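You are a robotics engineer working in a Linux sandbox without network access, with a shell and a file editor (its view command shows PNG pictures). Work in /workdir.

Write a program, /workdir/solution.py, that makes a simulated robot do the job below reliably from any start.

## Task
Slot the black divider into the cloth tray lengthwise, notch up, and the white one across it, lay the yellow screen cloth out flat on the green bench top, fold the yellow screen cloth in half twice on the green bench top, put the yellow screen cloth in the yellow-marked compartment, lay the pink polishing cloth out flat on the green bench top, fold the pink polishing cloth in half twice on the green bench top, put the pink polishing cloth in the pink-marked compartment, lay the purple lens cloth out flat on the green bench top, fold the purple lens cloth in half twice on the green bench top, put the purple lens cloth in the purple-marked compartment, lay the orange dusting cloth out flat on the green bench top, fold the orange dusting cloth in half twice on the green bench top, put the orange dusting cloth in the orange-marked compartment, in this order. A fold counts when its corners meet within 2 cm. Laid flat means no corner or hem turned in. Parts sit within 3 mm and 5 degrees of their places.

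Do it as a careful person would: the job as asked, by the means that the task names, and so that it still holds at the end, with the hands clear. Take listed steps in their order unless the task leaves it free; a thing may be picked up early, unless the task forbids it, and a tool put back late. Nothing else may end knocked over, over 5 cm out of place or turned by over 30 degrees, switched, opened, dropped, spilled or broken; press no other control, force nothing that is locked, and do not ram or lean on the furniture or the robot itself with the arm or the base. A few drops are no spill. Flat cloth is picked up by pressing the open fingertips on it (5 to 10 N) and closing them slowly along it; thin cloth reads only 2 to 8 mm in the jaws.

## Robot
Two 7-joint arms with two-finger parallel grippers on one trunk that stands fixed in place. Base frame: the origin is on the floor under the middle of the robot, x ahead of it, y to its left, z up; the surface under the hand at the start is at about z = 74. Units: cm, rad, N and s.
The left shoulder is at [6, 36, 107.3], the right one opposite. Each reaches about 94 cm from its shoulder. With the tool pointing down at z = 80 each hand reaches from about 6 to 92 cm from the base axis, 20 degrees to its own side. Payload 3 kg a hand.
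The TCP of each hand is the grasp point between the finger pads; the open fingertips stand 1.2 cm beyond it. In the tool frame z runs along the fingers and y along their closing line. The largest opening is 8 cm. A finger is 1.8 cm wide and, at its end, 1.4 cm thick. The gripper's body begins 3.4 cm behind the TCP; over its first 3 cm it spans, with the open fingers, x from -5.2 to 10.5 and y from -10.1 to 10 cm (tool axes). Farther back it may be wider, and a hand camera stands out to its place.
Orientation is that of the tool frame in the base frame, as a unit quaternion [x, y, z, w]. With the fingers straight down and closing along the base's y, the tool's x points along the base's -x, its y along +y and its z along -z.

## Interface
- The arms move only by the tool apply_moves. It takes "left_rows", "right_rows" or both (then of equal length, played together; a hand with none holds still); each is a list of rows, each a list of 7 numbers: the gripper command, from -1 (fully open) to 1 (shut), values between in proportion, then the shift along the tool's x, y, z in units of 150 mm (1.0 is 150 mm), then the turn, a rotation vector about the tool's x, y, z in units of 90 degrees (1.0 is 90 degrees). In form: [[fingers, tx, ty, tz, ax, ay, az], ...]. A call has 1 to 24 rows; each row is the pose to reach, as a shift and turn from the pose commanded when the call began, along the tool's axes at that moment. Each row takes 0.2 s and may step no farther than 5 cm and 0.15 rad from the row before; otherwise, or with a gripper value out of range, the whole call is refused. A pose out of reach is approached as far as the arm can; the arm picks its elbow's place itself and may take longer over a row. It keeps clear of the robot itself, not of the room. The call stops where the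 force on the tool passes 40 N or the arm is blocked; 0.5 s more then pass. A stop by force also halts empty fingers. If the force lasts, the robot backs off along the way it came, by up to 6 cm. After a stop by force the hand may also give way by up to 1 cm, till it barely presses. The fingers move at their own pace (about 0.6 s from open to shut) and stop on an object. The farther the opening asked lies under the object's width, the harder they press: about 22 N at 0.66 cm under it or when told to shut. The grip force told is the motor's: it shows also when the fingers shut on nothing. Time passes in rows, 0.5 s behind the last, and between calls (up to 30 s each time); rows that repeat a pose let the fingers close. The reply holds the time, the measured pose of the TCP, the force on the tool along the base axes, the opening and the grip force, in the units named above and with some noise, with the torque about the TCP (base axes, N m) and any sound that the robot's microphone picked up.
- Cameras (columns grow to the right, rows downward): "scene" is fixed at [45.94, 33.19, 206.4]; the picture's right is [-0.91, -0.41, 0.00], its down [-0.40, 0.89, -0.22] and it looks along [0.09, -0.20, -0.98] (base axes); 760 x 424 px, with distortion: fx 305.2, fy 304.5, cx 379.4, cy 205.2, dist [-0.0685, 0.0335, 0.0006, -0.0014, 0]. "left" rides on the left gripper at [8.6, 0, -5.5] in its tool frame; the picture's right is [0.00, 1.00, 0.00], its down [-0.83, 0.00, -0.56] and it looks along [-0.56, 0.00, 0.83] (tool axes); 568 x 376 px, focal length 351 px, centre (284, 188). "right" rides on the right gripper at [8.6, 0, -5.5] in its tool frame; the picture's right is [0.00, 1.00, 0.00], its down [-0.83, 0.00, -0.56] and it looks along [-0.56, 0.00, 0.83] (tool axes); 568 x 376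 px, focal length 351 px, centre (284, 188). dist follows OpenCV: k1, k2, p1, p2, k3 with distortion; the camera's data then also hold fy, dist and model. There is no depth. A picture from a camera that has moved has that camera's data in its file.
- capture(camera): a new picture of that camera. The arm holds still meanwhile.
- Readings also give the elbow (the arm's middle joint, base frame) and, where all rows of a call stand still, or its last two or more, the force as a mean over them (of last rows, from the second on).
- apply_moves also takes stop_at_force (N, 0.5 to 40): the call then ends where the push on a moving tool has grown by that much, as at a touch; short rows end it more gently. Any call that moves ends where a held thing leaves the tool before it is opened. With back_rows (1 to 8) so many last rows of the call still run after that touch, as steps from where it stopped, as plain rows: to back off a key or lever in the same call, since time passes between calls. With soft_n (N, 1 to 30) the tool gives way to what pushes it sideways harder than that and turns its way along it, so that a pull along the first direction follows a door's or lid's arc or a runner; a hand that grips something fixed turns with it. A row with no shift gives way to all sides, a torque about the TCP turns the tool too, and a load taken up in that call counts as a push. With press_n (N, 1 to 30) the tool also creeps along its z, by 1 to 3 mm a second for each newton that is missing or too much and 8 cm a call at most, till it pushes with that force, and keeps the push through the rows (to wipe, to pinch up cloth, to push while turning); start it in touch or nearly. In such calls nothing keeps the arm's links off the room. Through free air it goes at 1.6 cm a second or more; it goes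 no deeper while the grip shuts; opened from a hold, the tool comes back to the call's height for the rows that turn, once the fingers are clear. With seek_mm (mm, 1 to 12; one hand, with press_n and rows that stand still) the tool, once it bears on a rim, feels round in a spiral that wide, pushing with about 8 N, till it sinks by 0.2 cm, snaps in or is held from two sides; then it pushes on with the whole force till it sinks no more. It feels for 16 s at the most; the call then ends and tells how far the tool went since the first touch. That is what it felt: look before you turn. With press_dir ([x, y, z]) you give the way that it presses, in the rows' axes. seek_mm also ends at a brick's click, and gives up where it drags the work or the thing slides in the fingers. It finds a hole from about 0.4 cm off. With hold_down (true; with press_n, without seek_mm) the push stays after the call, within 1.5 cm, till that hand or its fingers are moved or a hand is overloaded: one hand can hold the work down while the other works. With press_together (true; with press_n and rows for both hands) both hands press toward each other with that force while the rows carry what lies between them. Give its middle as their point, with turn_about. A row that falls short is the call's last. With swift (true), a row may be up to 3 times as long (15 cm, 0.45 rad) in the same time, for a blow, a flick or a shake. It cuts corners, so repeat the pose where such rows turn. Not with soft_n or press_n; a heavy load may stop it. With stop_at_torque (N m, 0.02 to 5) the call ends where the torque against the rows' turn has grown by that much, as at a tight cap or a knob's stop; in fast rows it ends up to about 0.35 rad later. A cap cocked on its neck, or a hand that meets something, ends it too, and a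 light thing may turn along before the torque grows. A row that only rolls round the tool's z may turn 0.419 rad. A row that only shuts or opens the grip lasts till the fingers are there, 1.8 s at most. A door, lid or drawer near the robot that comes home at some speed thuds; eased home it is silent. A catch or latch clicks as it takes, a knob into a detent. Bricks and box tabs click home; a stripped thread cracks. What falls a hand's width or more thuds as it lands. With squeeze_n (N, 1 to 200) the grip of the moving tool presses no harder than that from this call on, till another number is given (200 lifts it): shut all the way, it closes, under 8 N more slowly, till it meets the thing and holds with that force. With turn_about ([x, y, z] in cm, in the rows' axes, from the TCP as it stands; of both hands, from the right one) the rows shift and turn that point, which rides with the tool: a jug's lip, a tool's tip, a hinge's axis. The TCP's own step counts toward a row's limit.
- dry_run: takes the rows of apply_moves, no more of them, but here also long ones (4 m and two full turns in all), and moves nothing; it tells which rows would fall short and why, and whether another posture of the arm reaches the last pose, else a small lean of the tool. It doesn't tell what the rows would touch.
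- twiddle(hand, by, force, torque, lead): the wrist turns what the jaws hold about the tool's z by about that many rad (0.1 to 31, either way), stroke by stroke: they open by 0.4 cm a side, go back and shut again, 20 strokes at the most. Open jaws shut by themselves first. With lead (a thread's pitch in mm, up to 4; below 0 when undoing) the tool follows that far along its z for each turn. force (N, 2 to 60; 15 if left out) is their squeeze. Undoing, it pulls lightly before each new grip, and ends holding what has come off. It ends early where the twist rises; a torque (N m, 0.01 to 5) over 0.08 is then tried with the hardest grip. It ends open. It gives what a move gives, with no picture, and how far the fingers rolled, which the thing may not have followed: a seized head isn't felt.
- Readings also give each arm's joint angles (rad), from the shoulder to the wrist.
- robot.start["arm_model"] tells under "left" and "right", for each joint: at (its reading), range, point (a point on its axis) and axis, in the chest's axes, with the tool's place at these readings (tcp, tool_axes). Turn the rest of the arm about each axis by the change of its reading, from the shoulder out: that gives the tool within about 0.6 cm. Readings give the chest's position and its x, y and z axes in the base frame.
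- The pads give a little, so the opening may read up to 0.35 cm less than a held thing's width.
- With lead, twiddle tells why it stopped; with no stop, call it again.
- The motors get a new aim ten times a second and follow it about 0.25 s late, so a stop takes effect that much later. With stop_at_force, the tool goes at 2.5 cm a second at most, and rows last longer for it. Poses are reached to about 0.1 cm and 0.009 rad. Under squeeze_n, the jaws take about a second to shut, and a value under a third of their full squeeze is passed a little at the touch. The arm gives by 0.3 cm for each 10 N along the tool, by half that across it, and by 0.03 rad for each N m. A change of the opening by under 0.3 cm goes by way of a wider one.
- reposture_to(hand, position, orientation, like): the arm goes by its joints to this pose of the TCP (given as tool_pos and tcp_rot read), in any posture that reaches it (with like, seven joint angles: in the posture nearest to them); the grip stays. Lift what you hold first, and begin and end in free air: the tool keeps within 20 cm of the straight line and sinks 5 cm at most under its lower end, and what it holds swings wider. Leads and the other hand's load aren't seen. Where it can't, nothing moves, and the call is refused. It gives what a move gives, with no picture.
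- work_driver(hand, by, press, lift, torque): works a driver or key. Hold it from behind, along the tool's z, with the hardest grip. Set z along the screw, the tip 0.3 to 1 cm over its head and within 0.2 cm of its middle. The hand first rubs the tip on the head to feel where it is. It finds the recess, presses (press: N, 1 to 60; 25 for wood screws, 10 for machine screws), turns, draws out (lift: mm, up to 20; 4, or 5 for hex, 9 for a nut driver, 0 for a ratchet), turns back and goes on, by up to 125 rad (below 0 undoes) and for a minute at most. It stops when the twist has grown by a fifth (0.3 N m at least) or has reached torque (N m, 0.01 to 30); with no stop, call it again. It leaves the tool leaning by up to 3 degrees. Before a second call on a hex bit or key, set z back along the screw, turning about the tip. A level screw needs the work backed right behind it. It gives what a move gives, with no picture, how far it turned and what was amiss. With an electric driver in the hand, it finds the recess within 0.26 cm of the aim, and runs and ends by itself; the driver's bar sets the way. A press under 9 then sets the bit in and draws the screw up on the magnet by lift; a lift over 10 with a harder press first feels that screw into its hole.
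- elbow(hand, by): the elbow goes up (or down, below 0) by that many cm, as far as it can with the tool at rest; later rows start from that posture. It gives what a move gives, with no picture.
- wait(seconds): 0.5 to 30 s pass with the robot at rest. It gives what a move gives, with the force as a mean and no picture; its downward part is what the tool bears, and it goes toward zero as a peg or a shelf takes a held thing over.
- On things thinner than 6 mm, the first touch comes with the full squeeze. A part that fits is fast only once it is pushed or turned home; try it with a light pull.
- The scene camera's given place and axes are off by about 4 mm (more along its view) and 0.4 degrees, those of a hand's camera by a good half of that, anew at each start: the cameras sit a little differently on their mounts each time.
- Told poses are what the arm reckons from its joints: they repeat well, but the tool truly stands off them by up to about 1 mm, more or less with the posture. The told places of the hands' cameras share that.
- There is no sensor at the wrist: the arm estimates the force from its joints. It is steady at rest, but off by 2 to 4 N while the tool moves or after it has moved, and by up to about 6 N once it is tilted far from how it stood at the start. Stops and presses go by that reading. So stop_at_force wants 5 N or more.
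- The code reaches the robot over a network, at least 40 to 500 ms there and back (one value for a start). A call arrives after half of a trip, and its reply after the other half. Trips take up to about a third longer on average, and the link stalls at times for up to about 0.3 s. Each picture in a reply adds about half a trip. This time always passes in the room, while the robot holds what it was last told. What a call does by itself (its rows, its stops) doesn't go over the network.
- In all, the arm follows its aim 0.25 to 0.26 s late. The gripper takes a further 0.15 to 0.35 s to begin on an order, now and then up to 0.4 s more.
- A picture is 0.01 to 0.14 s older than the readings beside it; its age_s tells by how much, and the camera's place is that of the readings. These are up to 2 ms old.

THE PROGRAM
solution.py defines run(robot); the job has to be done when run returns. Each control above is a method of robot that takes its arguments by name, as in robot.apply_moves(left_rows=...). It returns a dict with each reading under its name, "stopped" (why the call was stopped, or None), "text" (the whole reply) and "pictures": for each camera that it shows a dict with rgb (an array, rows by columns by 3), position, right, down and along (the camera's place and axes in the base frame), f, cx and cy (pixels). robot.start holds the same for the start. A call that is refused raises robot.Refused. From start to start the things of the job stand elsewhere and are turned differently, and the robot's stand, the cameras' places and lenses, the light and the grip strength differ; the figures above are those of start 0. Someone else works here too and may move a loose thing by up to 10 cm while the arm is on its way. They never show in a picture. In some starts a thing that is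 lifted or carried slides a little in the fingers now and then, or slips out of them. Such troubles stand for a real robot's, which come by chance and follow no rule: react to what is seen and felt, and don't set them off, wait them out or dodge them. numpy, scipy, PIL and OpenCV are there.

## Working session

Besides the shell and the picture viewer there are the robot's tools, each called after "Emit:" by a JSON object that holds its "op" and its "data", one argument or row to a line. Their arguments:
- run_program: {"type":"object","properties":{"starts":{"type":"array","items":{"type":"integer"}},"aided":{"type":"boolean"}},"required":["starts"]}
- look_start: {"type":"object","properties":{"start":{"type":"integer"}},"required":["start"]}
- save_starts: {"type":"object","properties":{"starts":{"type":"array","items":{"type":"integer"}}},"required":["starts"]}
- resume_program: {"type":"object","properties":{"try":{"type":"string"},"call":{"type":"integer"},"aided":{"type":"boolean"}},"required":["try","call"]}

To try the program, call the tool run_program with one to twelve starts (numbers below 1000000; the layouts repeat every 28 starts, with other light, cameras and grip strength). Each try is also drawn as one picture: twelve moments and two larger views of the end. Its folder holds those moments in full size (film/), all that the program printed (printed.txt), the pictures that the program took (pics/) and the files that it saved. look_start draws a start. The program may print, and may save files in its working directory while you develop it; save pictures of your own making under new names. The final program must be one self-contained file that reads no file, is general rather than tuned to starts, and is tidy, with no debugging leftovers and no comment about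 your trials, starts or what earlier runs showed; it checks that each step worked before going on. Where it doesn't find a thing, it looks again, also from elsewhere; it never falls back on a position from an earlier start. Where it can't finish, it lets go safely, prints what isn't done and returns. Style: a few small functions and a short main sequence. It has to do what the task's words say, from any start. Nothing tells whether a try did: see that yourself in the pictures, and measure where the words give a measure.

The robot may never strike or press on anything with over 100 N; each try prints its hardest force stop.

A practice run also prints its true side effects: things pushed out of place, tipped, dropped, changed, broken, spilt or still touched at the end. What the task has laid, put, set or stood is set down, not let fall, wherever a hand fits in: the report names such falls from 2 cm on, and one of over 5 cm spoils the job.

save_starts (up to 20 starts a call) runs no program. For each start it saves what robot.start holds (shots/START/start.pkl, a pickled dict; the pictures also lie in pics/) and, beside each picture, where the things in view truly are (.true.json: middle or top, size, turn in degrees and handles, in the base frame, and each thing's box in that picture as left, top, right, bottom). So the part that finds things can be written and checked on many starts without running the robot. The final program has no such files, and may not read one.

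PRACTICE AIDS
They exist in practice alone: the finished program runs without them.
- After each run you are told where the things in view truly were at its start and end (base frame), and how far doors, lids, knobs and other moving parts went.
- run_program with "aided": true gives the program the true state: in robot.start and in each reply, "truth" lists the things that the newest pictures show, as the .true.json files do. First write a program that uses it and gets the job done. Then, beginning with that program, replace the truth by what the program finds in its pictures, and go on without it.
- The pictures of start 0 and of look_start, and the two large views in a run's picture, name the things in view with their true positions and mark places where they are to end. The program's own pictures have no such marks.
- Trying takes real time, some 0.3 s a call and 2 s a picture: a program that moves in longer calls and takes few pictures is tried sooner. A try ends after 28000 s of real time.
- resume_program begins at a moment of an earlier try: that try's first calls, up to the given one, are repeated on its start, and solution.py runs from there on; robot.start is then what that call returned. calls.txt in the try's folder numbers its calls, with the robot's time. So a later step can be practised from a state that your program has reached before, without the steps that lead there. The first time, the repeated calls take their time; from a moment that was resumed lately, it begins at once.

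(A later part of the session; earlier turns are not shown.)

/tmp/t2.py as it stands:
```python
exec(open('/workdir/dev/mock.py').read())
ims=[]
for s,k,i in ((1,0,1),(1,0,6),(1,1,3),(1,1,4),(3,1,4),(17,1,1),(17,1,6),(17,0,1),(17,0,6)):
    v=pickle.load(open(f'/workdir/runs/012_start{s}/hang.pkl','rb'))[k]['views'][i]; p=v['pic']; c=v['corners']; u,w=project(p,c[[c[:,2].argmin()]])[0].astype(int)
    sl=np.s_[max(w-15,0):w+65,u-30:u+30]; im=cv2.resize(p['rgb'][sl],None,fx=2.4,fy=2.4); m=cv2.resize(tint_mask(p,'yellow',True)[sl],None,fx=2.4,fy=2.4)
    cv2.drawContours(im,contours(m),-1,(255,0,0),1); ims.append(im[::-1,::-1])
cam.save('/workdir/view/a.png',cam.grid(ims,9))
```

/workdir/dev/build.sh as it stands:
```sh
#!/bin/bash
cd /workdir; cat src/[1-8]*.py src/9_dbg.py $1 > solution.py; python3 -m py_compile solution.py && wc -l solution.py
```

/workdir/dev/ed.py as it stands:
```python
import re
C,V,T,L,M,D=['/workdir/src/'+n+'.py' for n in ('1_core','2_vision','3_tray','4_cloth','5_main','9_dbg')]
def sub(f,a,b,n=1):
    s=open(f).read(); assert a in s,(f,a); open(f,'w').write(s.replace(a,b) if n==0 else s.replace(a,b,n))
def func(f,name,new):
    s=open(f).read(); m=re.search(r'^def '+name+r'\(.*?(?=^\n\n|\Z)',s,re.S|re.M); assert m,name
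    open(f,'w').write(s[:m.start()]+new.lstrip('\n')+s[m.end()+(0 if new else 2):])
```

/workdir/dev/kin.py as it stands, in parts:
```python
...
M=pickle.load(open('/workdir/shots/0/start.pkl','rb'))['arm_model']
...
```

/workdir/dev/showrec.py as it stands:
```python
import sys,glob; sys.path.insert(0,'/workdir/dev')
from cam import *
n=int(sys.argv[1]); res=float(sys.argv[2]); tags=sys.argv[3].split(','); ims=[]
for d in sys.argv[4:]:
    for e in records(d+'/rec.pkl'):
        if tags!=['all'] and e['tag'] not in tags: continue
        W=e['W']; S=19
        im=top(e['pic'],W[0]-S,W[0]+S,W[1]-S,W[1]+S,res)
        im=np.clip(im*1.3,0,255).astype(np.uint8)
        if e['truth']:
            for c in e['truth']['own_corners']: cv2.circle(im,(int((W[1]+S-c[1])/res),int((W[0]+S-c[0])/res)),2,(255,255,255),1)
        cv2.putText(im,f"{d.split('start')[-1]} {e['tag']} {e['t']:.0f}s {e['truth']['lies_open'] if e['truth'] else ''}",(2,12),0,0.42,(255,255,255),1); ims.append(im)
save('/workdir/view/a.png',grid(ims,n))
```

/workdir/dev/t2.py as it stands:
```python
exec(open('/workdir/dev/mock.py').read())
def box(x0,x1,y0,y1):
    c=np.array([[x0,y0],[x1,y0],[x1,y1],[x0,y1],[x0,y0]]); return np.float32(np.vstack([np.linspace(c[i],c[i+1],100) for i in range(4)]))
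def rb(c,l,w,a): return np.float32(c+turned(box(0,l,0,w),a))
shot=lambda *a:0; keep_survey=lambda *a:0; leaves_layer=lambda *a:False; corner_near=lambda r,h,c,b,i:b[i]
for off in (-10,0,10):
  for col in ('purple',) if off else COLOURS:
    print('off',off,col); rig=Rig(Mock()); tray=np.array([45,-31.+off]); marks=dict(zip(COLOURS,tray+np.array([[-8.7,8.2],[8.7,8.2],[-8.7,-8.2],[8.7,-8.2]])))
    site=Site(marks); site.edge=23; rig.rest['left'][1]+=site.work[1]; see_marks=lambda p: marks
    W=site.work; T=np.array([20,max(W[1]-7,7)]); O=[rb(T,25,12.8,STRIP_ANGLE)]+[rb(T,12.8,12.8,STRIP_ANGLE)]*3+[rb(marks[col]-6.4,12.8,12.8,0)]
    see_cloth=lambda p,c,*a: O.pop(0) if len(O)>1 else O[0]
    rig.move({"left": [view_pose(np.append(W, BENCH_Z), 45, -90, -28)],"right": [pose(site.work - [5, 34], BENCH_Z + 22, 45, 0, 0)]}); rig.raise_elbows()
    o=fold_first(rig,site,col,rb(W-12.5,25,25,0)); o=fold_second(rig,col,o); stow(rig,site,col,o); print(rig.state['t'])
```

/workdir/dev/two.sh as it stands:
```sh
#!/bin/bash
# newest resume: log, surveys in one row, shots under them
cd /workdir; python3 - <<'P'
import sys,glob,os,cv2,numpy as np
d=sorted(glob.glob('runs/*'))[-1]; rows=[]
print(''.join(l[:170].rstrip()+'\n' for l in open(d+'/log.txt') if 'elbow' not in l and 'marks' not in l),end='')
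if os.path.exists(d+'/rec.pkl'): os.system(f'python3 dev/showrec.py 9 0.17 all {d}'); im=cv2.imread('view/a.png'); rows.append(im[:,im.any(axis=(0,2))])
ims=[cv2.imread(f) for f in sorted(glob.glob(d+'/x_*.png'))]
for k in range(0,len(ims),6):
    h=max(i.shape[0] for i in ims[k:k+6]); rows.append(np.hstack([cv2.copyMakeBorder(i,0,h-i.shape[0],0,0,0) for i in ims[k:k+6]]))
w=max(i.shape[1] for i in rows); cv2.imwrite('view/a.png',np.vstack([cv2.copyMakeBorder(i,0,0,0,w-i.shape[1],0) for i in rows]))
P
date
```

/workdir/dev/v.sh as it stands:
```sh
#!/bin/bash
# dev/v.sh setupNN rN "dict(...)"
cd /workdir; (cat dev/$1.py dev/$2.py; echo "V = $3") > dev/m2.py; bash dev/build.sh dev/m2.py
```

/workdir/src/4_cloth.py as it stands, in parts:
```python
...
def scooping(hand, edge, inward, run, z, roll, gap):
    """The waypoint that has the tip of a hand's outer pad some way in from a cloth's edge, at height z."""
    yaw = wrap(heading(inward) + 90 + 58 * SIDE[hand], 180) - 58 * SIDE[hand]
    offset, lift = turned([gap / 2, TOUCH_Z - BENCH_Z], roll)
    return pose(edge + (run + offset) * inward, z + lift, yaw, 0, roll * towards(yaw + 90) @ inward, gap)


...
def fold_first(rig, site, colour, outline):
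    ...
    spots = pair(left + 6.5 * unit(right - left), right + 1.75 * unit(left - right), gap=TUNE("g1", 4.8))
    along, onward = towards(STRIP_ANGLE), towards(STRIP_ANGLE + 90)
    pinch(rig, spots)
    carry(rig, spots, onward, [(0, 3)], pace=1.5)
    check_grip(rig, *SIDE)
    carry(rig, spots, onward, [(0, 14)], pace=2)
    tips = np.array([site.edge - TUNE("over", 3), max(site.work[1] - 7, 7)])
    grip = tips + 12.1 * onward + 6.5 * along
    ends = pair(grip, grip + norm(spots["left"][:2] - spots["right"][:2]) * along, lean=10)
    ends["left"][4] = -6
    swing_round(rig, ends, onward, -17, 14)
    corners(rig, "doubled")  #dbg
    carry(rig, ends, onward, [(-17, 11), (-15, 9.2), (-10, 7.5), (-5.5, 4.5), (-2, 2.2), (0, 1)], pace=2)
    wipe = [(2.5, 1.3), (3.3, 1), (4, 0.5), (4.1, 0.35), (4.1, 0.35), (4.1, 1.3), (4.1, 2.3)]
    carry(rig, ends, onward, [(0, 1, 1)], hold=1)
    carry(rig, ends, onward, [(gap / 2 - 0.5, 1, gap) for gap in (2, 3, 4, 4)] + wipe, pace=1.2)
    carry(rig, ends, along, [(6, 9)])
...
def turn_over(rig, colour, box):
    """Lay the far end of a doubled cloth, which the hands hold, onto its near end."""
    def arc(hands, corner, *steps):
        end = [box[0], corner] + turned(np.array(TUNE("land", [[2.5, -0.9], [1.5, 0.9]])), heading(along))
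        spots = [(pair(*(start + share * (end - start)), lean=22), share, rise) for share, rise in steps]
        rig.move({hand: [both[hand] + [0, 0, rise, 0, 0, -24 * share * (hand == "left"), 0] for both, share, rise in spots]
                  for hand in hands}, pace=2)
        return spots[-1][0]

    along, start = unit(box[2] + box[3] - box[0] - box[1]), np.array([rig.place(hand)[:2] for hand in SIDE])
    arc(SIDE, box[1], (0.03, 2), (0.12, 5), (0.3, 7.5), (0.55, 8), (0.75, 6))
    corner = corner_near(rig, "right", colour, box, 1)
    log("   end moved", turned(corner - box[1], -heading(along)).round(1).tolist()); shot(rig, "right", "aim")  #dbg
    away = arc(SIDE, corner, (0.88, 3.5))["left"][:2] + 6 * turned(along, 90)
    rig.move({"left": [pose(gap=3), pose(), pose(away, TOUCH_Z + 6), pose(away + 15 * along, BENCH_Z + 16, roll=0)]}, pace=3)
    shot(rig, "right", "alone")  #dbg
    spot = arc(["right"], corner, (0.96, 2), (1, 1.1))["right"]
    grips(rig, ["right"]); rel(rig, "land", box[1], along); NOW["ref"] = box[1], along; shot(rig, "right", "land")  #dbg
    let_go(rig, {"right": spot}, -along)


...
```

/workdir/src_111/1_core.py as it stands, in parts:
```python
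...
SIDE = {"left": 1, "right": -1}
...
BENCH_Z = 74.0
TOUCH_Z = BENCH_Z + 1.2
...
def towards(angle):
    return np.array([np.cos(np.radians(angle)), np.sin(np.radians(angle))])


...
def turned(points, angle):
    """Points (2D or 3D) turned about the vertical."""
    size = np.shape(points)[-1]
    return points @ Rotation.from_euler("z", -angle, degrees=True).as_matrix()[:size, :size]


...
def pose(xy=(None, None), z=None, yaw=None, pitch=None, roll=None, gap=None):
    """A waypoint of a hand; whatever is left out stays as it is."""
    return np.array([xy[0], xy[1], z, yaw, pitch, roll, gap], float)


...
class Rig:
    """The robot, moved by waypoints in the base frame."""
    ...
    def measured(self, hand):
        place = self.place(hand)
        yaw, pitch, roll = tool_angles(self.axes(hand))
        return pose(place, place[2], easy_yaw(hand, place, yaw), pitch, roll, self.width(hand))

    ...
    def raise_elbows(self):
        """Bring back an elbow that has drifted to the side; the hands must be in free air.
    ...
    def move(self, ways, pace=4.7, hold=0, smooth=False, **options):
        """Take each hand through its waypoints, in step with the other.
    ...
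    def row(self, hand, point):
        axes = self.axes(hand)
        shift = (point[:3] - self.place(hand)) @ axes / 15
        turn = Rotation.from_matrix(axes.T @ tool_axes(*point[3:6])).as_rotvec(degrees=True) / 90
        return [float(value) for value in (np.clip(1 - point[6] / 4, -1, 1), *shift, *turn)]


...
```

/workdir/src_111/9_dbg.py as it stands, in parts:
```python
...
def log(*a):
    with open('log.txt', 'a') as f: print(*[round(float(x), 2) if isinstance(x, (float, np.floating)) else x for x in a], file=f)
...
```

```bash
cd /workdir && cut -c1-330 runs/113*/trace.txt | sed -n 14,60p
```

```text
347.7 r [47.   -5.1  75.4  87.65  3.08 -0.1   4.81] F[ 0.4 -0.4  0.6] q[ 0.52  0.54  0.11  2.33 -0.06  0.25 -0.87] {'stop_at_force': 5} stopped in row 9 (right hand): the force on the tool changed by as much as was asked; the commanded pose now lies on the row's line, as far along as the tool got
354.5 l [ 47.76  11.71  75.42 -92.52   2.75   0.22   0.21] F[-1.8 -1.3  6.5] q[ 0.57  0.49 -0.02  2.42  0.24  0.22 -1.29] r [47.05 -5.09 75.37 87.9   2.76 -0.11  0.23] F[0.9 0.3 4.5] q[ 0.52  0.54  0.1   2.32 -0.06  0.26 -0.87] {} 
355.5 l [ 47.67  11.85  77.96 -92.02   3.41  -0.26   0.21] F[-1.8 -0.3 -0.8] q[ 0.56  0.41 -0.02  2.44  0.23  0.27 -1.29] r [47.   -5.15 78.01 87.41  3.24  0.07  0.23] F[-0.6  1.7 -1.4] q[ 0.49  0.46  0.13  2.35 -0.04  0.3  -0.88] {} 
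357.2 l [ 47.74  11.76  89.26 -92.51   3.    -0.18   0.21] F[-2.1  1.8  0.7] q[ 0.59  0.11 -0.07  2.47  0.11  0.55 -1.19] r [47.08 -5.16 89.24 87.41  3.24  0.07  0.23] F[ 0.4  0.6 -1.3] q[ 0.44  0.18  0.19  2.38  0.02  0.56 -0.91] {} 
360.9 l [ 31.29   4.95  89.11 -42.34  -3.21   0.35   0.21] F[-3.2  0.6  0.5] q[ 0.78 -0.07  0.11  2.69  0.02  0.58  0.13] r [ 43.57  -5.68  89.23 142.95   8.09   0.05   0.23] F[ 0.5 -1.   0.5] q[-0.55  0.34  1.17  2.42 -0.3   0.65 -1.65] {} 
365.2 l [ 29.99  16.44  76.17 -18.11  -5.87  -0.35   0.21] F[ 1.3 -0.6 -0.3] q[0.63 0.25 0.09 2.88 0.24 0.1  0.16] r [ 45.98  11.19  76.1  161.62   9.82   0.31   0.23] F[-0.5  0.5  0.5] q[ 0.15  0.93  0.72  1.82 -0.64  0.75 -1.63] {} 
366.7 l [ 30.1   16.42  76.17 -18.09  -6.05   0.08   1.01] F[-2.2  0.7 -0.3] q[0.66 0.25 0.06 2.88 0.22 0.12 0.18] r [ 46.13  11.35  76.22 162.22  10.13  -0.16   1.04] F[ 0.5  0.3 -0.3] q[ 0.15  0.94  0.73  1.81 -0.64  0.75 -1.64] {} 
369.5 l [ 31.3   20.45  77.47 -17.73  -6.16   0.08   4.  ] F[-1.8  0.3 -0.4] q[0.58 0.17 0.01 2.93 0.19 0.14 0.09] r [ 47.45  15.13  77.45 162.22  10.13  -0.16   4.03] F[ 0.1  0.2 -1.3] q[ 0.23  0.99  0.73  1.66 -0.61  0.84 -1.66] {} 
370.6 l [ 35.75  14.67  84.37 -18.11  -5.77  -0.22   4.  ] F[-1.   0.8 -0.7] q[ 0.65  0.01 -0.03  2.77  0.07  0.46  0.24] r [ 51.75   9.52  84.25 161.71  10.06   0.34   4.03] F[-0.2  1.3 -0.7] q[ 0.05  0.85  0.81  1.73 -0.54  0.93 -1.77] {} 
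373.2 l [ 44.    28.51  93.96 -17.85  -6.14  -0.04   4.  ] F[-3.1 -1.  -1.6] q[ 0.42 -0.22 -0.23  2.67 -0.09  0.79 -0.05] r [52.11  2.42 89.97 90.02 10.31 -0.25  4.03] F[1.3 1.1 0.2] q[-0.01  0.45  0.69  2.12 -0.25  0.58 -0.76] {} 
377.3 r [ 34.48  10.93 101.23  60.37 -30.16   0.25   8.01] F[-0.7  0.3  0.2] q[ 0.49  0.47  0.65  1.64 -0.22  1.66  0.15] l [ 58.    32.95 106.07 -59.9   -0.11   0.2    8.01] F[-1.1  0.3  0.2] q[ 1.46 -0.32 -1.33  2.17 -0.36  1.08 -0.72] {} 
381.6 r [44.44  1.54 75.96 72.65  0.31  3.33  3.59] F[0.9 0.1 1.7] q[ 0.71  0.56  0.05  2.21  0.06  0.39 -0.57] {} 
384.5 r [44.4   1.56 75.35 72.65  0.31  3.33  3.59] F[-0.4 -0.8  1.9] q[ 0.71  0.58  0.06  2.2   0.06  0.38 -0.57] {'stop_at_force': 5} stopped in row 12 (right hand): the force on the tool changed by as much as was asked; the commanded pose now lies on the row's line, as far along as the tool got
389.9 r [41.08  2.61 75.94 73.01 -0.16 -0.02  1.22] F[0.1 0.3 0.2] q[ 0.84  0.53 -0.    2.28 -0.    0.34 -0.44] {} 
391.8 r [40.54  2.74 76.42 72.43 -0.16 -0.02  0.26] F[ 1.   1.  -0.4] q[ 0.85  0.52 -0.    2.29 -0.    0.34 -0.42] {} 
393.4 r [43.11  2.01 76.81 72.06 24.15 -0.16  0.26] F[-1.6 -0.1 -0.7] q[ 0.28  0.62  0.46  2.44  0.06 -0.21 -0.7 ] {} 
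396.0 l [ 47.3   11.43  76.07 -97.26   5.21  -2.76   3.59] F[-0.9  0.2  1. ] q[ 2.66 -0.76 -2.3   2.33 -1.02  0.53 -0.52] {} 
399.0 l [ 47.42  11.52  75.42 -97.26   5.21  -2.76   3.59] F[-1.3 -0.4 -0.1] q[ 2.59 -0.85 -2.24  2.31 -1.14  0.6  -0.46] {'stop_at_force': 5} stopped in row 12 (left hand): the force on the tool changed by as much as was asked; the commanded pose now lies on the row's line, as far along as the tool got
402.5 l [ 45.64  11.72  75.44 -97.03   4.8   -6.7    0.21] F[-0.3  0.9  3.5] q[ 2.57 -0.86 -2.21  2.33 -1.08  0.65 -0.5 ] {} 
405.1 l [  39.83   13.64   82.52 -107.3    21.68   -7.28    0.21] F[-1.6  1.7  0.6] q[ 2.09 -0.92 -1.89  2.59 -0.94  0.64 -0.88] r [36.75  3.93 82.71 73.03 22.18 -0.07  0.26] F[-0.2 -0.6 -0.5] q[ 0.38  0.38  0.5   2.58  0.13 -0.12 -0.58] {} stopped in row 10 (left hand): the arm was blocked (forearm on something outside); the co
406.8 l [  38.92   13.54   82.68 -108.22   21.83   -8.18    0.21] F[-1.1 -0.2  0.2] q[ 2.1  -0.87 -1.89  2.61 -0.87  0.63 -0.93] r [36.14  4.11 82.77 72.32 22.35  0.09  0.26] F[-1.  -0.2  0. ] q[ 0.39  0.37  0.51  2.58  0.13 -0.13 -0.56] {} stopped in row 2 (left hand): the arm was blocked (forearm on something outside); the com
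407.9 l [  37.3    14.29   82.91 -108.72   21.97  -10.      0.21] F[-1.9 -0.1  0. ] q[ 2.06 -0.88 -1.86  2.65 -0.85  0.66 -0.95] r [34.24  4.68 82.95 71.7  22.1   0.26  0.26] F[-0.5 -0.8 -0.3] q[ 0.47  0.35  0.48  2.61  0.16 -0.14 -0.52] {} stopped in row 3 (left hand): the arm was blocked (forearm on something outside); the com
409.7 l [  36.41   14.35   83.07 -109.4    21.87  -10.9     0.21] F[-1.  -1.4  0.4] q[ 2.06 -0.82 -1.85  2.67 -0.78  0.65 -1.  ] r [33.46  4.9  83.08 71.08 22.16  0.47  0.26] F[ 0.1 -0.6 -0.6] q[ 0.49  0.34  0.47  2.62  0.17 -0.15 -0.5 ] {} stopped in row 3 (left hand): the arm was blocked (forearm on something outside); the com
411.8 l [  31.35   16.56   81.18 -111.47   22.13  -17.98    0.21] F[-1.8 -1.7  1. ] q[ 2.02 -0.83 -1.88  2.74 -0.77  0.72 -1.07] r [27.5   6.71 81.24 69.04 21.84 -0.19  0.26] F[ 1.2 -0.3  0.5] q[ 0.85  0.37  0.3   2.64  0.34 -0.24 -0.43] {} 
413.1 l [  30.36   17.16   80.2  -111.47   21.95  -19.12    0.21] F[-2.4 -0.4  0.1] q[ 2.04 -0.83 -1.92  2.75 -0.79  0.72 -1.07] r [26.28  7.09 80.04 68.57 21.66  0.03  0.26] F[-0.2  0.1  0.7] q[ 0.9   0.41  0.3   2.63  0.36 -0.28 -0.42] {} stopped in row 2 (left hand): the arm was blocked (forearm on something outside); the com
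414.9 l [  28.95   17.68   78.68 -112.08   21.83  -21.36    0.21] F[-0.5 -0.2  1. ] q[ 2.09 -0.84 -1.98  2.76 -0.81  0.72 -1.07] r [24.96  7.43 78.78 68.34 22.1  -0.09  0.26] F[0.3 0.8 0.5] q[ 0.94  0.45  0.29  2.63  0.38 -0.33 -0.4 ] {} 
416.1 l [  28.84   17.72   78.79 -111.48   22.14  -21.07    3.02] F[-2.1 -1.4 -0.4] q[ 2.07 -0.84 -1.98  2.77 -0.81  0.7  -1.07] {} stopped in row 4 (left hand): the arm was blocked; the commanded pose is now the measured one
416.9 l [  28.79   17.72   78.9  -111.81   22.13  -21.09    3.02] F[-2.3 -0.5  0.1] q[ 2.07 -0.84 -1.98  2.77 -0.81  0.71 -1.08] {} stopped in row 2 (left hand): the arm was blocked (forearm on something outside); the commanded pose is now the measured one
417.7 l [  28.75   17.71   78.98 -112.07   22.18  -21.04    3.02] F[-0.8 -1.4  0.9] q[ 2.07 -0.84 -1.97  2.77 -0.81  0.71 -1.08] {} stopped in row 2 (left hand): the arm was blocked; the commanded pose is now the measured one
418.6 l [  28.63   17.66   79.06 -112.43   22.26  -20.99    3.02] F[-2.2  0.2  2. ] q[ 2.06 -0.84 -1.97  2.77 -0.81  0.71 -1.08] {} stopped in row 2 (left hand): the arm was blocked (forearm on something outside); the commanded pose is now the measured one
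419.4 l [  28.58   17.61   79.17 -112.6    22.28  -20.95    3.02] F[-0.9  1.6  0.3] q[ 2.06 -0.84 -1.96  2.77 -0.81  0.72 -1.08] {} stopped in row 2 (left hand): the arm was blocked (forearm on something outside); the commanded pose is now the measured one
```

```bash
cd /workdir && python3 - <<'P'
exec(open('dev/ed.py').read())
sub(L,'spots["right"][:2]) * along, lean=10)','spots["right"][:2]) * along, lean=17)')
sub(L,'''    away = arc(SIDE, corner, (0.88, 3.5))["left"][:2] + 6 * turned(along, 90)
    rig.move({"left": [pose(gap=3), pose(), pose(away, TOUCH_Z + 6), pose(away + 15 * along, BENCH_Z + 16, roll=0)]}, pace=3)''',
'''    spot, aside = arc(SIDE, corner, (0.88, 3.5))["left"][:2], turned(along, 90)
    rig.move({"left": [pose(gap=3), pose(), pose(), pose(spot + 2.5 * aside, TOUCH_Z + 7),
                       pose(spot + 8 * aside + 15 * along, BENCH_Z + 16, pitch=10, roll=0)]}, pace=3)''')
P
bash dev/build.sh && python3 dev/t2.py 2>&1 | cut -c1-220 | head -40; bash dev/v.sh setup32 r16 "dict(iron=1,f1=2,f2=3,to='orange')"
```

```text
1331 solution.py
off -10 purple
  tight 18 [ 0.63 -0.06  0.45  2.66  0.4   0.14  0.27  2.39] [25.  0. 89.] [41. -5. 89.] ['swing_round', 'fold_first', '<module>']
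  tight 20 [0.32 0.17 0.19 2.94 0.64 0.83 0.23 1.64] [31. 20. 78.] [47. 15. 78.] ['carry', 'fold_first', '<module>']
188.6
off 0 yellow
  tight 18 [ 0.64 -0.06  0.44  2.66  0.25  0.15  0.42  2.39] [25.  0. 89.] [41. -5. 89.] ['swing_round', 'fold_first', '<module>']
  tight 20 [0.33 0.17 0.18 2.94 0.56 0.84 0.32 1.64] [31. 20. 78.] [47. 15. 78.] ['carry', 'fold_first', '<module>']
178.8
off 0 pink
  tight 18 [ 0.64 -0.06  0.44  2.66  0.25  0.15  0.42  2.39] [25.  0. 89.] [41. -5. 89.] ['swing_round', 'fold_first', '<module>']
  tight 20 [0.33 0.17 0.18 2.94 0.56 0.84 0.32 1.64] [31. 20. 78.] [47. 15. 78.] ['carry', 'fold_first', '<module>']
181.8
off 0 purple
  tight 18 [ 0.64 -0.06  0.44  2.66  0.25  0.15  0.42  2.39] [25.  0. 89.] [41. -5. 89.] ['swing_round', 'fold_first', '<module>']
  tight 20 [0.33 0.17 0.18 2.94 0.56 0.84 0.32 1.64] [31. 20. 78.] [47. 15. 78.] ['carry', 'fold_first', '<module>']
181.8
off 0 orange
  tight 18 [ 0.64 -0.06  0.44  2.66  0.25  0.15  0.42  2.39] [25.  0. 89.] [41. -5. 89.] ['swing_round', 'fold_first', '<module>']
  tight 20 [0.33 0.17 0.18 2.94 0.56 0.84 0.32 1.64] [31. 20. 78.] [47. 15. 78.] ['carry', 'fold_first', '<module>']
181.8
off 10 purple
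  tight 21 [0.45 0.23 0.12 2.94 0.42 0.88 0.47 1.7 ] [30. 19. 76.] [46. 14. 76.] ['carry', 'fold_first', '<module>']
  tight 21 [0.45 0.23 0.12 2.94 0.42 0.88 0.47 1.7 ] [30. 19. 76.] [46. 14. 76.] ['carry', 'fold_first', '<module>']
  tight 21 [0.33 0.15 0.11 2.98 0.48 0.95 0.47 1.52] [31. 23. 78.] [47. 18. 78.] ['carry', 'fold_first', '<module>']
  tight 34 [-1.71  0.18  1.96  2.67  1.1   0.46  0.15  2.58] [45. 23. 90.] [24. 10. 79.] ['turn_over', 'fold_second', '<module>']
  tight 36 [-1.71  0.18  1.96  2.67  1.19  0.54  0.13  2.55] [45. 23. 90.] [22. 10. 76.] ['arc', 'turn_over', 'fold_second']
  tight 36 [-1.71  0.18  1.96  2.67  1.19  0.54  0.13  2.55] [45. 23. 90.] [22. 10. 76.] ['carry', 'let_go', 'turn_over']
  tight 36 [-1.71  0.18  1.96  2.67  1.23  0.53  0.12  2.55] [45. 23. 90.] [21. 11. 77.] ['carry', 'let_go', 'turn_over']
  tight 36 [-1.71  0.18  1.96  2.67  1.38  0.45  0.06  2.57] [45. 23. 90.] [18. 12. 79.] ['carry', 'let_go', 'turn_over']
  tight 33 [-2.16  0.12  2.05  2.16  1.79  0.39 -0.9   1.86] [ 58.  43. 106.] [ 30.  14. 101.] ['look_down', 'fold_second', '<module>']
184.8
1353 solution.py
```

Emit:
{"op": "resume_program", "data": {
  "try": "081_start32",
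  "call": 128,
  "aided": true
}}

```text
start 32: the program ran to its end; ended at 480 s after 83 calls; force stops 0; side effects: none; picture: runs/114_start32/film.png
truly, at the start (base frame, cm): black divider middle [68.6, 5.7, 76.5], turned -80.0 degrees; white divider middle [73.8, 6.6, 76.5], turned -80.0 degrees; yellow screen cloth middle [35.2, 27.4, 75.7], its own corners [[38.9, 26.5, 74.1], [34.3, 35.1, 74.1], [31.3, 21.8, 74.6], [36.6, 16.1, 74.2]], 22% lying open; green bench top top [63.0, 2.5, 74.0], turned 90.0 degrees; yellow-marked compartment top [36.3, -22.8, 74.4], turned -90.0 degrees; pink polishing cloth middle [37.8, 51.6, 75.8], its own corners [[39.9, 44.9, 74.1], [32.3, 53.0, 74.1], [33.4, 63.5, 74.1], [42.4, 48.2, 74.2]], 38% lying open; pink-marked compartment top [53.7, -22.8, 74.4], turned -90.0 degrees; purple lens cloth middle [59.2, 52.7, 75.5], its own corners [[61.9, 57.5, 74.1], [56.0, 63.1, 74.1], [49.4, 58.6, 75.8], [58.7, 49.1, 74.1]], 38% lying open; purple-marked compartment top [36.3, -39.2, 74.4], turned -90.0 degrees; orange dusting cloth middle [64.5, 19.1, 77.4], its own corners [[62.5, 12.9, 74.9], [57.1, 19.4, 74.1], [61.9, 18.4, 78.7], [74.6, 16.9, 77.0]], 23% lying open; orange-marked compartment top [53.7, -39.2, 74.4], turned -90.0 degrees; divider stand middle [71.2, 6.1, 75.0], turned -80.0 degrees; cloth tray middle [45.0, -31.0, 76.0], turned -90.0 degrees
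truly, at the end (base frame, cm): black divider middle [68.6, 5.7, 76.5], turned -80.0 degrees; white divider middle [73.8, 6.6, 76.5], turned -80.0 degrees; yellow screen cloth middle [28.4, 11.4, 74.6], its own corners [[21.7, 6.8, 74.8], [19.3, 8.3, 73.0], [21.9, 7.4, 74.1], [22.0, 7.6, 73.9]], 29% lying open; green bench top top [63.0, 2.5, 74.0], turned 90.0 degrees; yellow-marked compartment top [36.3, -22.8, 74.4], turned -90.0 degrees; pink polishing cloth middle [37.8, 51.6, 75.8], its own corners [[39.9, 44.9, 74.1], [32.3, 53.0, 74.1], [33.4, 63.5, 74.1], [42.4, 48.2, 74.2]], 38% lying open; pink-marked compartment top [53.7, -22.8, 74.4], turned -90.0 degrees; purple lens cloth middle [59.2, 52.7, 75.5], its own corners [[61.9, 57.5, 74.1], [56.0, 63.1, 74.1], [49.4, 58.6, 75.8], [58.7, 49.1, 74.1]], 38% lying open; purple-marked compartment top [36.3, -39.2, 74.4], turned -90.0 degrees; orange dusting cloth middle [84.3, 33.4, 76.1], its own corners [[79.6, 31.6, 74.1], [77.7, 32.6, 74.1], [78.4, 37.2, 74.2], [85.6, 31.7, 74.1]], 25% lying open; orange-marked compartment top [53.7, -39.2, 74.4], turned -90.0 degrees; divider stand middle [71.2, 6.1, 75.0], turned -80.0 degrees
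```

```bash
cd /workdir && bash dev/two.sh
```

```text
   iron 314.5 {'left': (74.12, [-1.0, 0.5, 3.3]), 'right': (74.06, [-2.0, 0.9, 3.7])} None
   iron 330.0 {'left': (74.16, [-1.7, 0.3, 0.0]), 'right': (74.06, [3.3, 1.1, 2.7])} None
   edge 23.11
 survey yellow lay t 337.3 area 613 (0.99, 74.9) [24.4 24.7 25.4 25.4 34.7 35.9]
  shape [25.12 23.55 25.06 25.33] blunt 0.28 ragged 0.47
   pinch 353.1 0 [75.45, 75.42] [(0.6, 0.21), (8.1, 0.81)]
   grips 0.21 28.2 [ 5.5 10.8  3.1] 0.31 12.6 [ 2.9 -8.9  3.2]
   !! 359.4 {'left': 5.244970753138584, 'right': 1.8408658340549642}
   grips 0.21 28.1 [ 4.2  2.3 12.7] 0.31 13.1 [ 5.5 -0.3  9.3]
   corners doubled [[45.3, -6.7, 78.8], [43.3, -6.8, 76.8], [22.8, 7.0, 77.2], [26.2, 8.2, 76.8]]
 survey yellow f1 t 378.4 area 308 (0.51, 75.8) [ 1.   1.  24.4 25.1 25.2 25.9]
  shape [13.03 26.97 11.91 22.89] blunt 1.30 ragged 1.45
   tip at [20.49  8.02]
   rel strip [[0.3, -0.1, 0.1], [-0.5, -0.7, 0.3], [-25.5, -1.0, 0.2], [-24.8, -1.2, -0.5]] 25.9
   scoop 392.3 {'right': (73.99, 0.26)}
   grips 0.26 21.9 [1.4 0.1 0. ]
   beyond -0.32
   grips 0.26 21.9 [1.4 0.1 0. ]
   rel scooped [[-4.6, -0.5, 2.0], [-4.7, -0.5, 2.3], [-25.4, -1.1, 0.3], [-24.9, -1.3, -0.5]] 20.9
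   pinch 403.4 0 [75.53] [(4.0, 0.23)]
   grips 0.23 4.7 [-10.8   2.1   0.3] 0.26 22.3 [ 1.3 -0.1  0.3]
   end moved [1.7, -0.2]
   grips 0.26 21.6 [ 1.4 -0.   0.1]
   rel land [[3.4, -0.4, 1.5], [3.3, -0.5, 1.7], [1.6, -0.1, 0.1], [1.5, -0.0, 0.0]] 2.5
   rel opened [[2.1, -0.4, 1.7], [0.9, -0.3, 3.2], [1.6, -0.2, 0.3], [1.6, 0.0, -0.1]] 3.4
   rel wiped [[1.7, -0.5, 0.7], [-0.9, -0.1, -0.6], [1.6, -0.2, 0.1], [1.6, 0.0, 0.0]] 2.9
 survey yellow f2 t 429.1 area 169 (0.28, 77.0) [0.2 0.7 0.9 2.5 2.6 2.9]
   rel patted [[1.7, -0.5, 0.7], [-0.9, -0.1, -0.7], [1.6, -0.2, 0.1], [1.6, 0.0, 0.0]] 3.0
   iron 452.6 {'right': (74.36, [2.8, -0.1, 2.7])} None
 survey yellow f2 t 460.1 area 173 (0.29, 76.9) [0.3 0.9 1.2 2.9 3.  3.4]
   rel folded [[1.5, -0.8, 0.8], [-1.2, -0.1, -1.0], [1.5, -0.2, 0.1], [1.6, 0.0, -0.1]] 3.4
  shape [13.05 16.95 13.48 10.35] blunt 1.70 ragged 0.96
 survey yellow f2 t 465.8 area 173 (0.29, 76.9) [0.3 0.9 1.2 2.9 3.  3.4]
   rel pushed [[3.1, -2.4, 0.8], [1.4, -0.1, -1.0], [3.5, -1.9, 0.1], [3.7, -1.7, -0.1]] 3.4
   !! 470.3 {'right': 2.763703168647092}
   !! 471.5 {'right': 1.4212172488349706}
    tips 0.0 [[2.3, 0.2, 1.0], [0.1, 2.1, 2.8], [1.9, -0.0, 1.8], [1.7, -0.2, 1.9]]
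   beyond -1.12
    up 0.0 [[2.4, 12.0, 23.4], [0.2, 13.7, 25.2], [1.9, 11.6, 24.1], [1.8, 11.4, 24.3]]
   grips 0.0 22.0 [ 2.4 12.  23.4]
    ~~~~~~~~~^^^^^^^^^^^^^^^^^^^^^^^^^^^^^^^^^
  File "solution.py", line 1150, in take_tips
    check_grip(rig, "right")
    ~~~~~~~~~~^^^^^^^^^^^^^^
  File "solution.py", line 699, in check_grip
    raise Mishap("the cloth is not in the fingers")
<run_path>.Mishap: the cloth is not in the fingers

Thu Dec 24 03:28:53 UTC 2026
```

View /workdir/view/a.png

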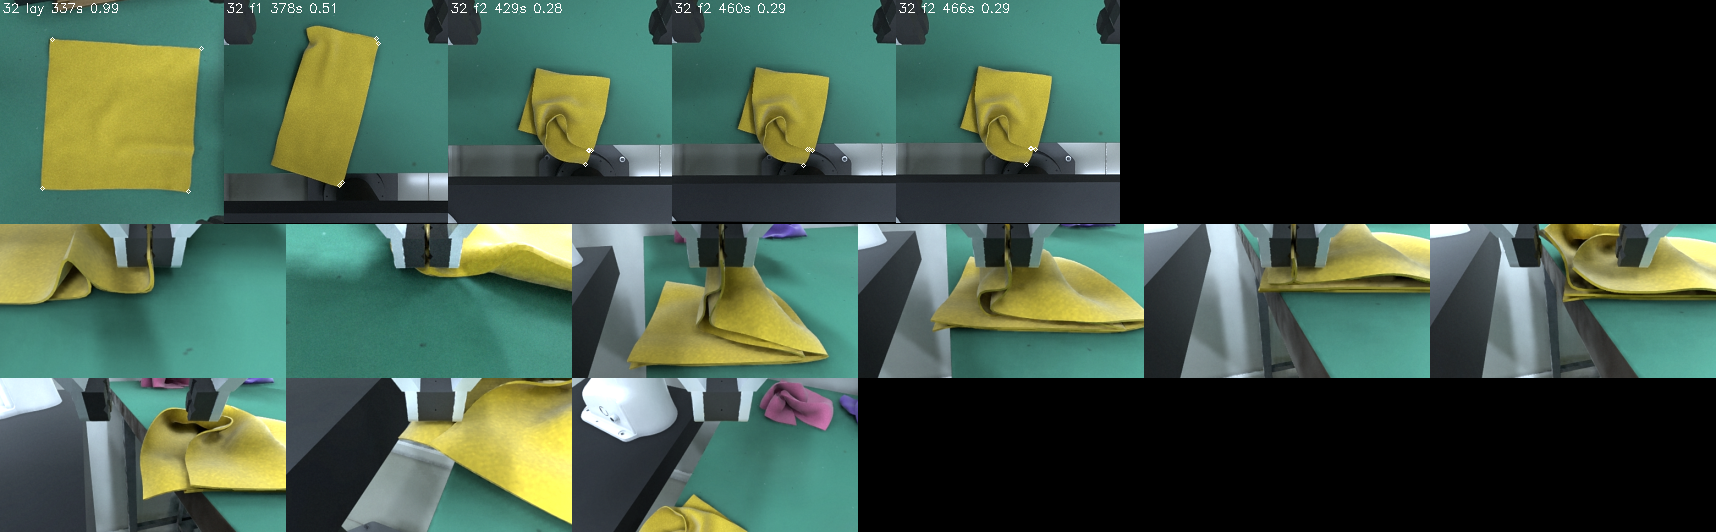

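```bash
cd /workdir && cat dev/kin.py dev/clear.py; grep -h "end moved" runs/1[01]*/log.txt | tr '\n' ' '; echo; cut -c1-250 runs/114*/trace.txt | awk '$1>345 && $1<361 || $1>468 && $1<476'
```

```text
import numpy as np, pickle
from scipy.spatial.transform import Rotation as Rot
M=pickle.load(open('/workdir/shots/0/start.pkl','rb'))['arm_model']
DOWN=np.diag([-1.,1,-1])
def tool(yaw=0.0, pitch=0.0, roll=0.0): return Rot.from_euler('ZYX', [yaw, -pitch, roll], degrees=True).as_matrix() @ DOWN
def fk(h,q):
    m=M[h]; R=np.eye(3); t=np.array([0,0,107.3]); P=[];A=[]
    for i in range(7):
        p=np.array(m['point'][i]); a=np.array(m['axis'][i]); a/=np.linalg.norm(a)
        P.append(R@p+t); A.append(R@a)
        Q=Rot.from_rotvec(a*(q[i]-m['at'][i])).as_matrix(); t=t+R@(p-Q@p); R=R@Q
    return R@m['tcp']+t, R@np.array(m['tool_axes']).T, np.array(P), np.array(A)
def ik(h,q,p,R,it=30):
    q=np.array(q,float); lim=np.array(M[h]['range'])
    for _ in range(it):
        x,Q,P,A=fk(h,q); e=np.r_[(p-x)/100,Rot.from_matrix(R@Q.T).as_rotvec()*0.3]
        if np.abs(e).max()<2e-4: break
        J=np.vstack([np.cross(A,x-P).T/100,A.T*0.3])
        free=np.ones(7)
        for _ in range(3):
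            Jf=J*free; dq=Jf.T@np.linalg.solve(Jf@Jf.T+1e-4*np.eye(6),e)
            bad=((q<=lim[:,0]+1e-6)&(dq<0))|((q>=lim[:,1]-1e-6)&(dq>0))
            if not bad.any(): break
            free[bad]=0
        q=np.clip(q+dq*min(1,0.2/np.abs(dq).max()),lim[:,0],lim[:,1])
    return q,np.abs(e).max()*100
def track(h,q,p,R):
    x,Q,_,_=fk(h,q); rv=Rot.from_matrix(R@Q.T).as_rotvec(); p=np.array(p,float)
    n=int(max(np.linalg.norm(p-x)/3,np.linalg.norm(rv)/0.1))+1
    for a in np.arange(1,n+1)/n: q,e=ik(h,q,x+a*(p-x),Rot.from_rotvec(a*rv).as_matrix()@Q)
    return q,e
import sys; sys.path.insert(0,'/workdir/dev')
import kin,re,numpy as np
np.set_printoptions(precision=2,suppress=True,linewidth=200)
def links(h,q):
    x,R,P,A=kin.fk(h,q); e=P[3]; w=P[5]
    return np.linspace(e,w,12), np.linspace(w,x-R[:,2]*14,6)
def clear(ql,qr):
    a,b=links('left',ql),links('right',qr)
    d=lambda u,v: np.linalg.norm(u[:,None]-v,axis=-1).min()
    return min(d(a[0],b[0]),d(a[0],b[1]),d(a[1],b[0]))
def parse(f):
    for l in open(f):
        yield float(l.split()[0]),{('left' if m[0]=='l' else 'right'):(np.array(m[1].split(),float),np.array(m[2].split(),float)) for m in re.findall(r'([lr]) \[([^\]]*)\] F\[[^\]]*\] q\[([^\]]*)\]',l)}
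if __name__=='__main__':
    x,R,P,A=kin.fk('left',kin.M['left']['at']); print(P)
    Q={}
    for t,d in parse(sys.argv[1]):
        out=''
        for h,(p,q) in d.items():
            if h in Q:
                q2,e=kin.track(h,Q[h],p[:3],kin.tool(*p[3:6])); dev=np.linalg.norm(kin.fk(h,q2)[2][3]-kin.fk(h,q)[2][3])
                out+=f' {h[0]} {p[:5].round().astype(int)} q{q[:4]} dev {dev:.0f}'
            Q[h]=q
        if float(sys.argv[2])<=t<=float(sys.argv[3]) and len(d)==2: print(t,out,'clear %.0f'%clear(Q['left'],Q['right']))
   end moved [0.1, -0.0]    end moved [1.7, -0.2] 
353.1 l [ 47.52  11.63  75.41 -91.62   2.84  -0.2    0.21] F[-1.5  0.5  0.6] q[ 0.68  0.49 -0.1   2.41  0.4   0.24 -1.4 ] r [47.05 -5.06 75.59 88.22  3.16 -0.19  0.81] F[0.7 0.5 8.1] q[ 0.51  0.53  0.11  2.33 -0.06  0.25 -0.87] {} 
354.0 l [ 47.45  11.68  77.97 -91.63   3.32   0.29   0.21] F[-1.6 -0.5  1.3] q[ 0.7   0.41 -0.13  2.44  0.37  0.27 -1.37] r [46.91 -5.25 77.78 88.13  2.91  0.37  0.31] F[ 0.2  0.5 -0.9] q[ 0.49  0.47  0.13  2.35 -0.05  0.3  -0.88] {} 
355.8 l [ 47.49  11.68  89.21 -92.02   2.92  -0.27   0.21] F[-0.7 -0.5  0. ] q[ 0.78  0.11 -0.25  2.48  0.14  0.55 -1.19] r [47.04 -5.09 89.24 88.14  3.09 -0.27  0.31] F[ 0.2  1.3 -1. ] q[ 0.44  0.18  0.2   2.38  0.01  0.55 -0.92] {} 
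359.4 l [ 29.02   3.42  89.21 -34.7   -3.95  -0.03   0.21] F[-1.9  1.  -0.3] q[ 0.96 -0.07 -0.01  2.68  0.04  0.59  0.31] r [ 42.54  -5.4   89.2  149.37  14.52   0.05   0.31] F[ 2.2  0.1 -0.2] q[-0.3   0.23  0.94  2.41  0.07  0.7  -2.04] {} 
470.3 r [ 20.61   8.85  77.48 110.48   0.32 -20.24   8.01] F[ 1.5 -0.6  1.4] q[ 1.14  0.42  0.05  2.42 -1.37  0.28  0.59] {} 
471.5 r [ 20.71   8.85  77.38 110.56   0.24 -20.16   8.01] F[ 0.  -0.7  0. ] q[ 1.14  0.43  0.05  2.41 -1.38  0.28  0.59] {} 
475.1 r [ 21.19   9.12  75.78 110.94  -0.19  -0.13   0.  ] F[-2.8 -0.3  0. ] q[ 0.71  0.53  0.42  2.39 -0.7   0.34 -0.18] {} 
```

```bash
cd /workdir && grep -n -- "-2[01]\.[0-9]* *[78]\.[0-9]*\]" runs/109*/trace.txt | cut -c1-200; tail -12 runs/114*/calls.txt | cut -c1-400; python3 -c "
import sys; sys.path.insert(0,'dev')
import kin; print(kin.M['left']['range'])"
```

```text
36:463.4 r [ 23.89  11.55  74.71 101.81   0.03 -21.06   8.01] F[ 0.4 -1.3  0.5] q[ 1.5   0.57 -0.31  2.31 -1.01  0.17  0.47] {} 
200 460.2 s capture
201 462.9 s apply_moves
202 462.9 s capture
203 465.8 s apply_moves
204 465.9 s capture
205 470.3 s apply_moves
206 471.5 s apply_moves
207 475.1 s apply_moves
208 475.1 s capture
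209 475.2 s capture
210 479.6 s apply_moves
211 479.7 s capture
[[-2.86234, 2.86234], [-1.72788, 1.72788], [-2.86234, 2.86234], [0.10472, 3.03687], [-2.86234, 2.86234], [-0.57596, 3.12414], [-3.64774, 2.07694]]
```

```bash
cd /workdir && cat > dev/p1.py <<'P'
def run(robot):
    rig = Rig(robot)
    def dry(hand, p):
        r = robot.dry_run(**{hand + '_rows': [rig.row(hand, p)]})
        return r['text']
    rig.move({'left': [rig.rest['left']]})
    rig.move({'right': [pose((26, 8), 84, 117, 0, -10, 8)]})
    first = True
    for ty in (7, 10):
      for ang in (27, 45):
        for tx in (21, 20, 19, 18):
            t = dry('right', scooping('right', np.array([tx, ty]), towards(ang), -0.3, BENCH_Z - 1.8, 21, 7.8))
            log('R', tx, ty, ang, t[:230].replace('\n', ' | '))
    rig.move({'right': [pose((40, -20), 95, 60, 0, 0, 8)]})
    rig.move({'left': [pose((38, 14), 82, -108, 22, 0, 1)]}); rig.raise_elbows()
    for y in (17.6, 20.6):
        for lean, roll in ((22, -24), (22, -10), (10, -10), (10, 0), (0, -10)):
            rig.move({'left': [pose((26.1, y), 77, -108, lean, roll, 1)]}, pace=2)
            log('L', y, lean, roll, rig.measured('left'), np.array(rig.state['left_joint angles']))
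            rig.move({'left': [pose((38, 14), 82, -108, 22, 0, 1)]}); log('     back', np.array(rig.state['left_joint angles'])); rig.raise_elbows()
P
bash dev/build.sh dev/p1.py
```

```text
1351 solution.py
```

Emit:
{"op": "run_program", "data": {
  "starts": [27],
  "aided": true
}}

```text
start 27: the program ran to its end; ended at 48 s after 40 calls; force stops 0; side effects: none; picture: runs/115_start27/film.png
truly, at the start (base frame, cm): black divider middle [67.5, 4.0, 76.5], turned -91.0 degrees; white divider middle [72.6, 3.9, 76.5], turned -91.0 degrees; yellow screen cloth middle [35.2, 37.4, 75.7], its own corners [[38.9, 36.5, 74.1], [34.3, 45.1, 74.1], [31.3, 31.8, 74.6], [36.6, 26.1, 74.2]], 22% lying open; green bench top top [63.0, 12.5, 74.0], turned 90.0 degrees; yellow-marked compartment top [36.3, -12.8, 74.4], turned -90.0 degrees; pink polishing cloth middle [37.8, 61.6, 75.8], its own corners [[39.9, 54.9, 74.1], [32.3, 63.0, 74.1], [33.4, 73.5, 74.1], [42.4, 58.2, 74.2]], 38% lying open; pink-marked compartment top [53.7, -12.8, 74.4], turned -90.0 degrees; purple lens cloth middle [64.7, 57.0, 75.8], its own corners [[66.8, 60.0, 74.1], [62.8, 66.6, 74.3], [52.3, 60.8, 74.7], [62.9, 50.3, 74.1]], 34% lying open; purple-marked compartment top [36.3, -29.2, 74.4], turned -90.0 degrees; orange dusting cloth middle [62.4, 39.1, 75.7], its own corners [[58.1, 32.6, 74.2], [55.2, 39.8, 74.2], [63.8, 39.4, 77.3], [74.0, 38.4, 74.1]], 31% lying open; orange-marked compartment top [53.7, -29.2, 74.4], turned -90.0 degrees; cloth tray middle [45.0, -21.0, 76.0], turned -90.0 degrees; divider stand middle [70.1, 3.9, 75.0], turned -91.0 degrees
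truly, at the end (base frame, cm): black divider middle [67.5, 4.0, 76.5], turned -91.0 degrees; white divider middle [72.6, 3.9, 76.5], turned -91.0 degrees; yellow screen cloth middle [35.2, 37.4, 75.7], its own corners [[38.9, 36.5, 74.1], [34.3, 45.1, 74.1], [31.3, 31.8, 74.6], [36.6, 26.1, 74.2]], 22% lying open; green bench top top [63.0, 12.5, 74.0], turned 90.0 degrees; yellow-marked compartment top [36.3, -12.8, 74.4], turned -90.0 degrees; pink polishing cloth middle [37.8, 61.6, 75.8], its own corners [[39.9, 54.9, 74.1], [32.3, 63.0, 74.1], [33.4, 73.5, 74.1], [42.4, 58.2, 74.2]], 38% lying open; pink-marked compartment top [53.7, -12.8, 74.4], turned -90.0 degrees; purple lens cloth middle [64.7, 57.0, 75.8], its own corners [[66.8, 60.0, 74.1], [62.8, 66.6, 74.3], [52.3, 60.8, 74.7], [62.9, 50.3, 74.1]], 34% lying open; purple-marked compartment top [36.3, -29.2, 74.4], turned -90.0 degrees; orange dusting cloth middle [62.4, 39.1, 75.7], its own corners [[58.1, 32.6, 74.2], [55.2, 39.8, 74.2], [63.8, 39.4, 77.3], [74.0, 38.4, 74.1]], 31% lying open; orange-marked compartment top [53.7, -29.2, 74.4], turned -90.0 degrees; cloth tray middle [45.0, -21.0, 76.0], turned -90.0 degrees; divider stand middle [70.1, 3.9, 75.0], turned -91.0 degrees
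```

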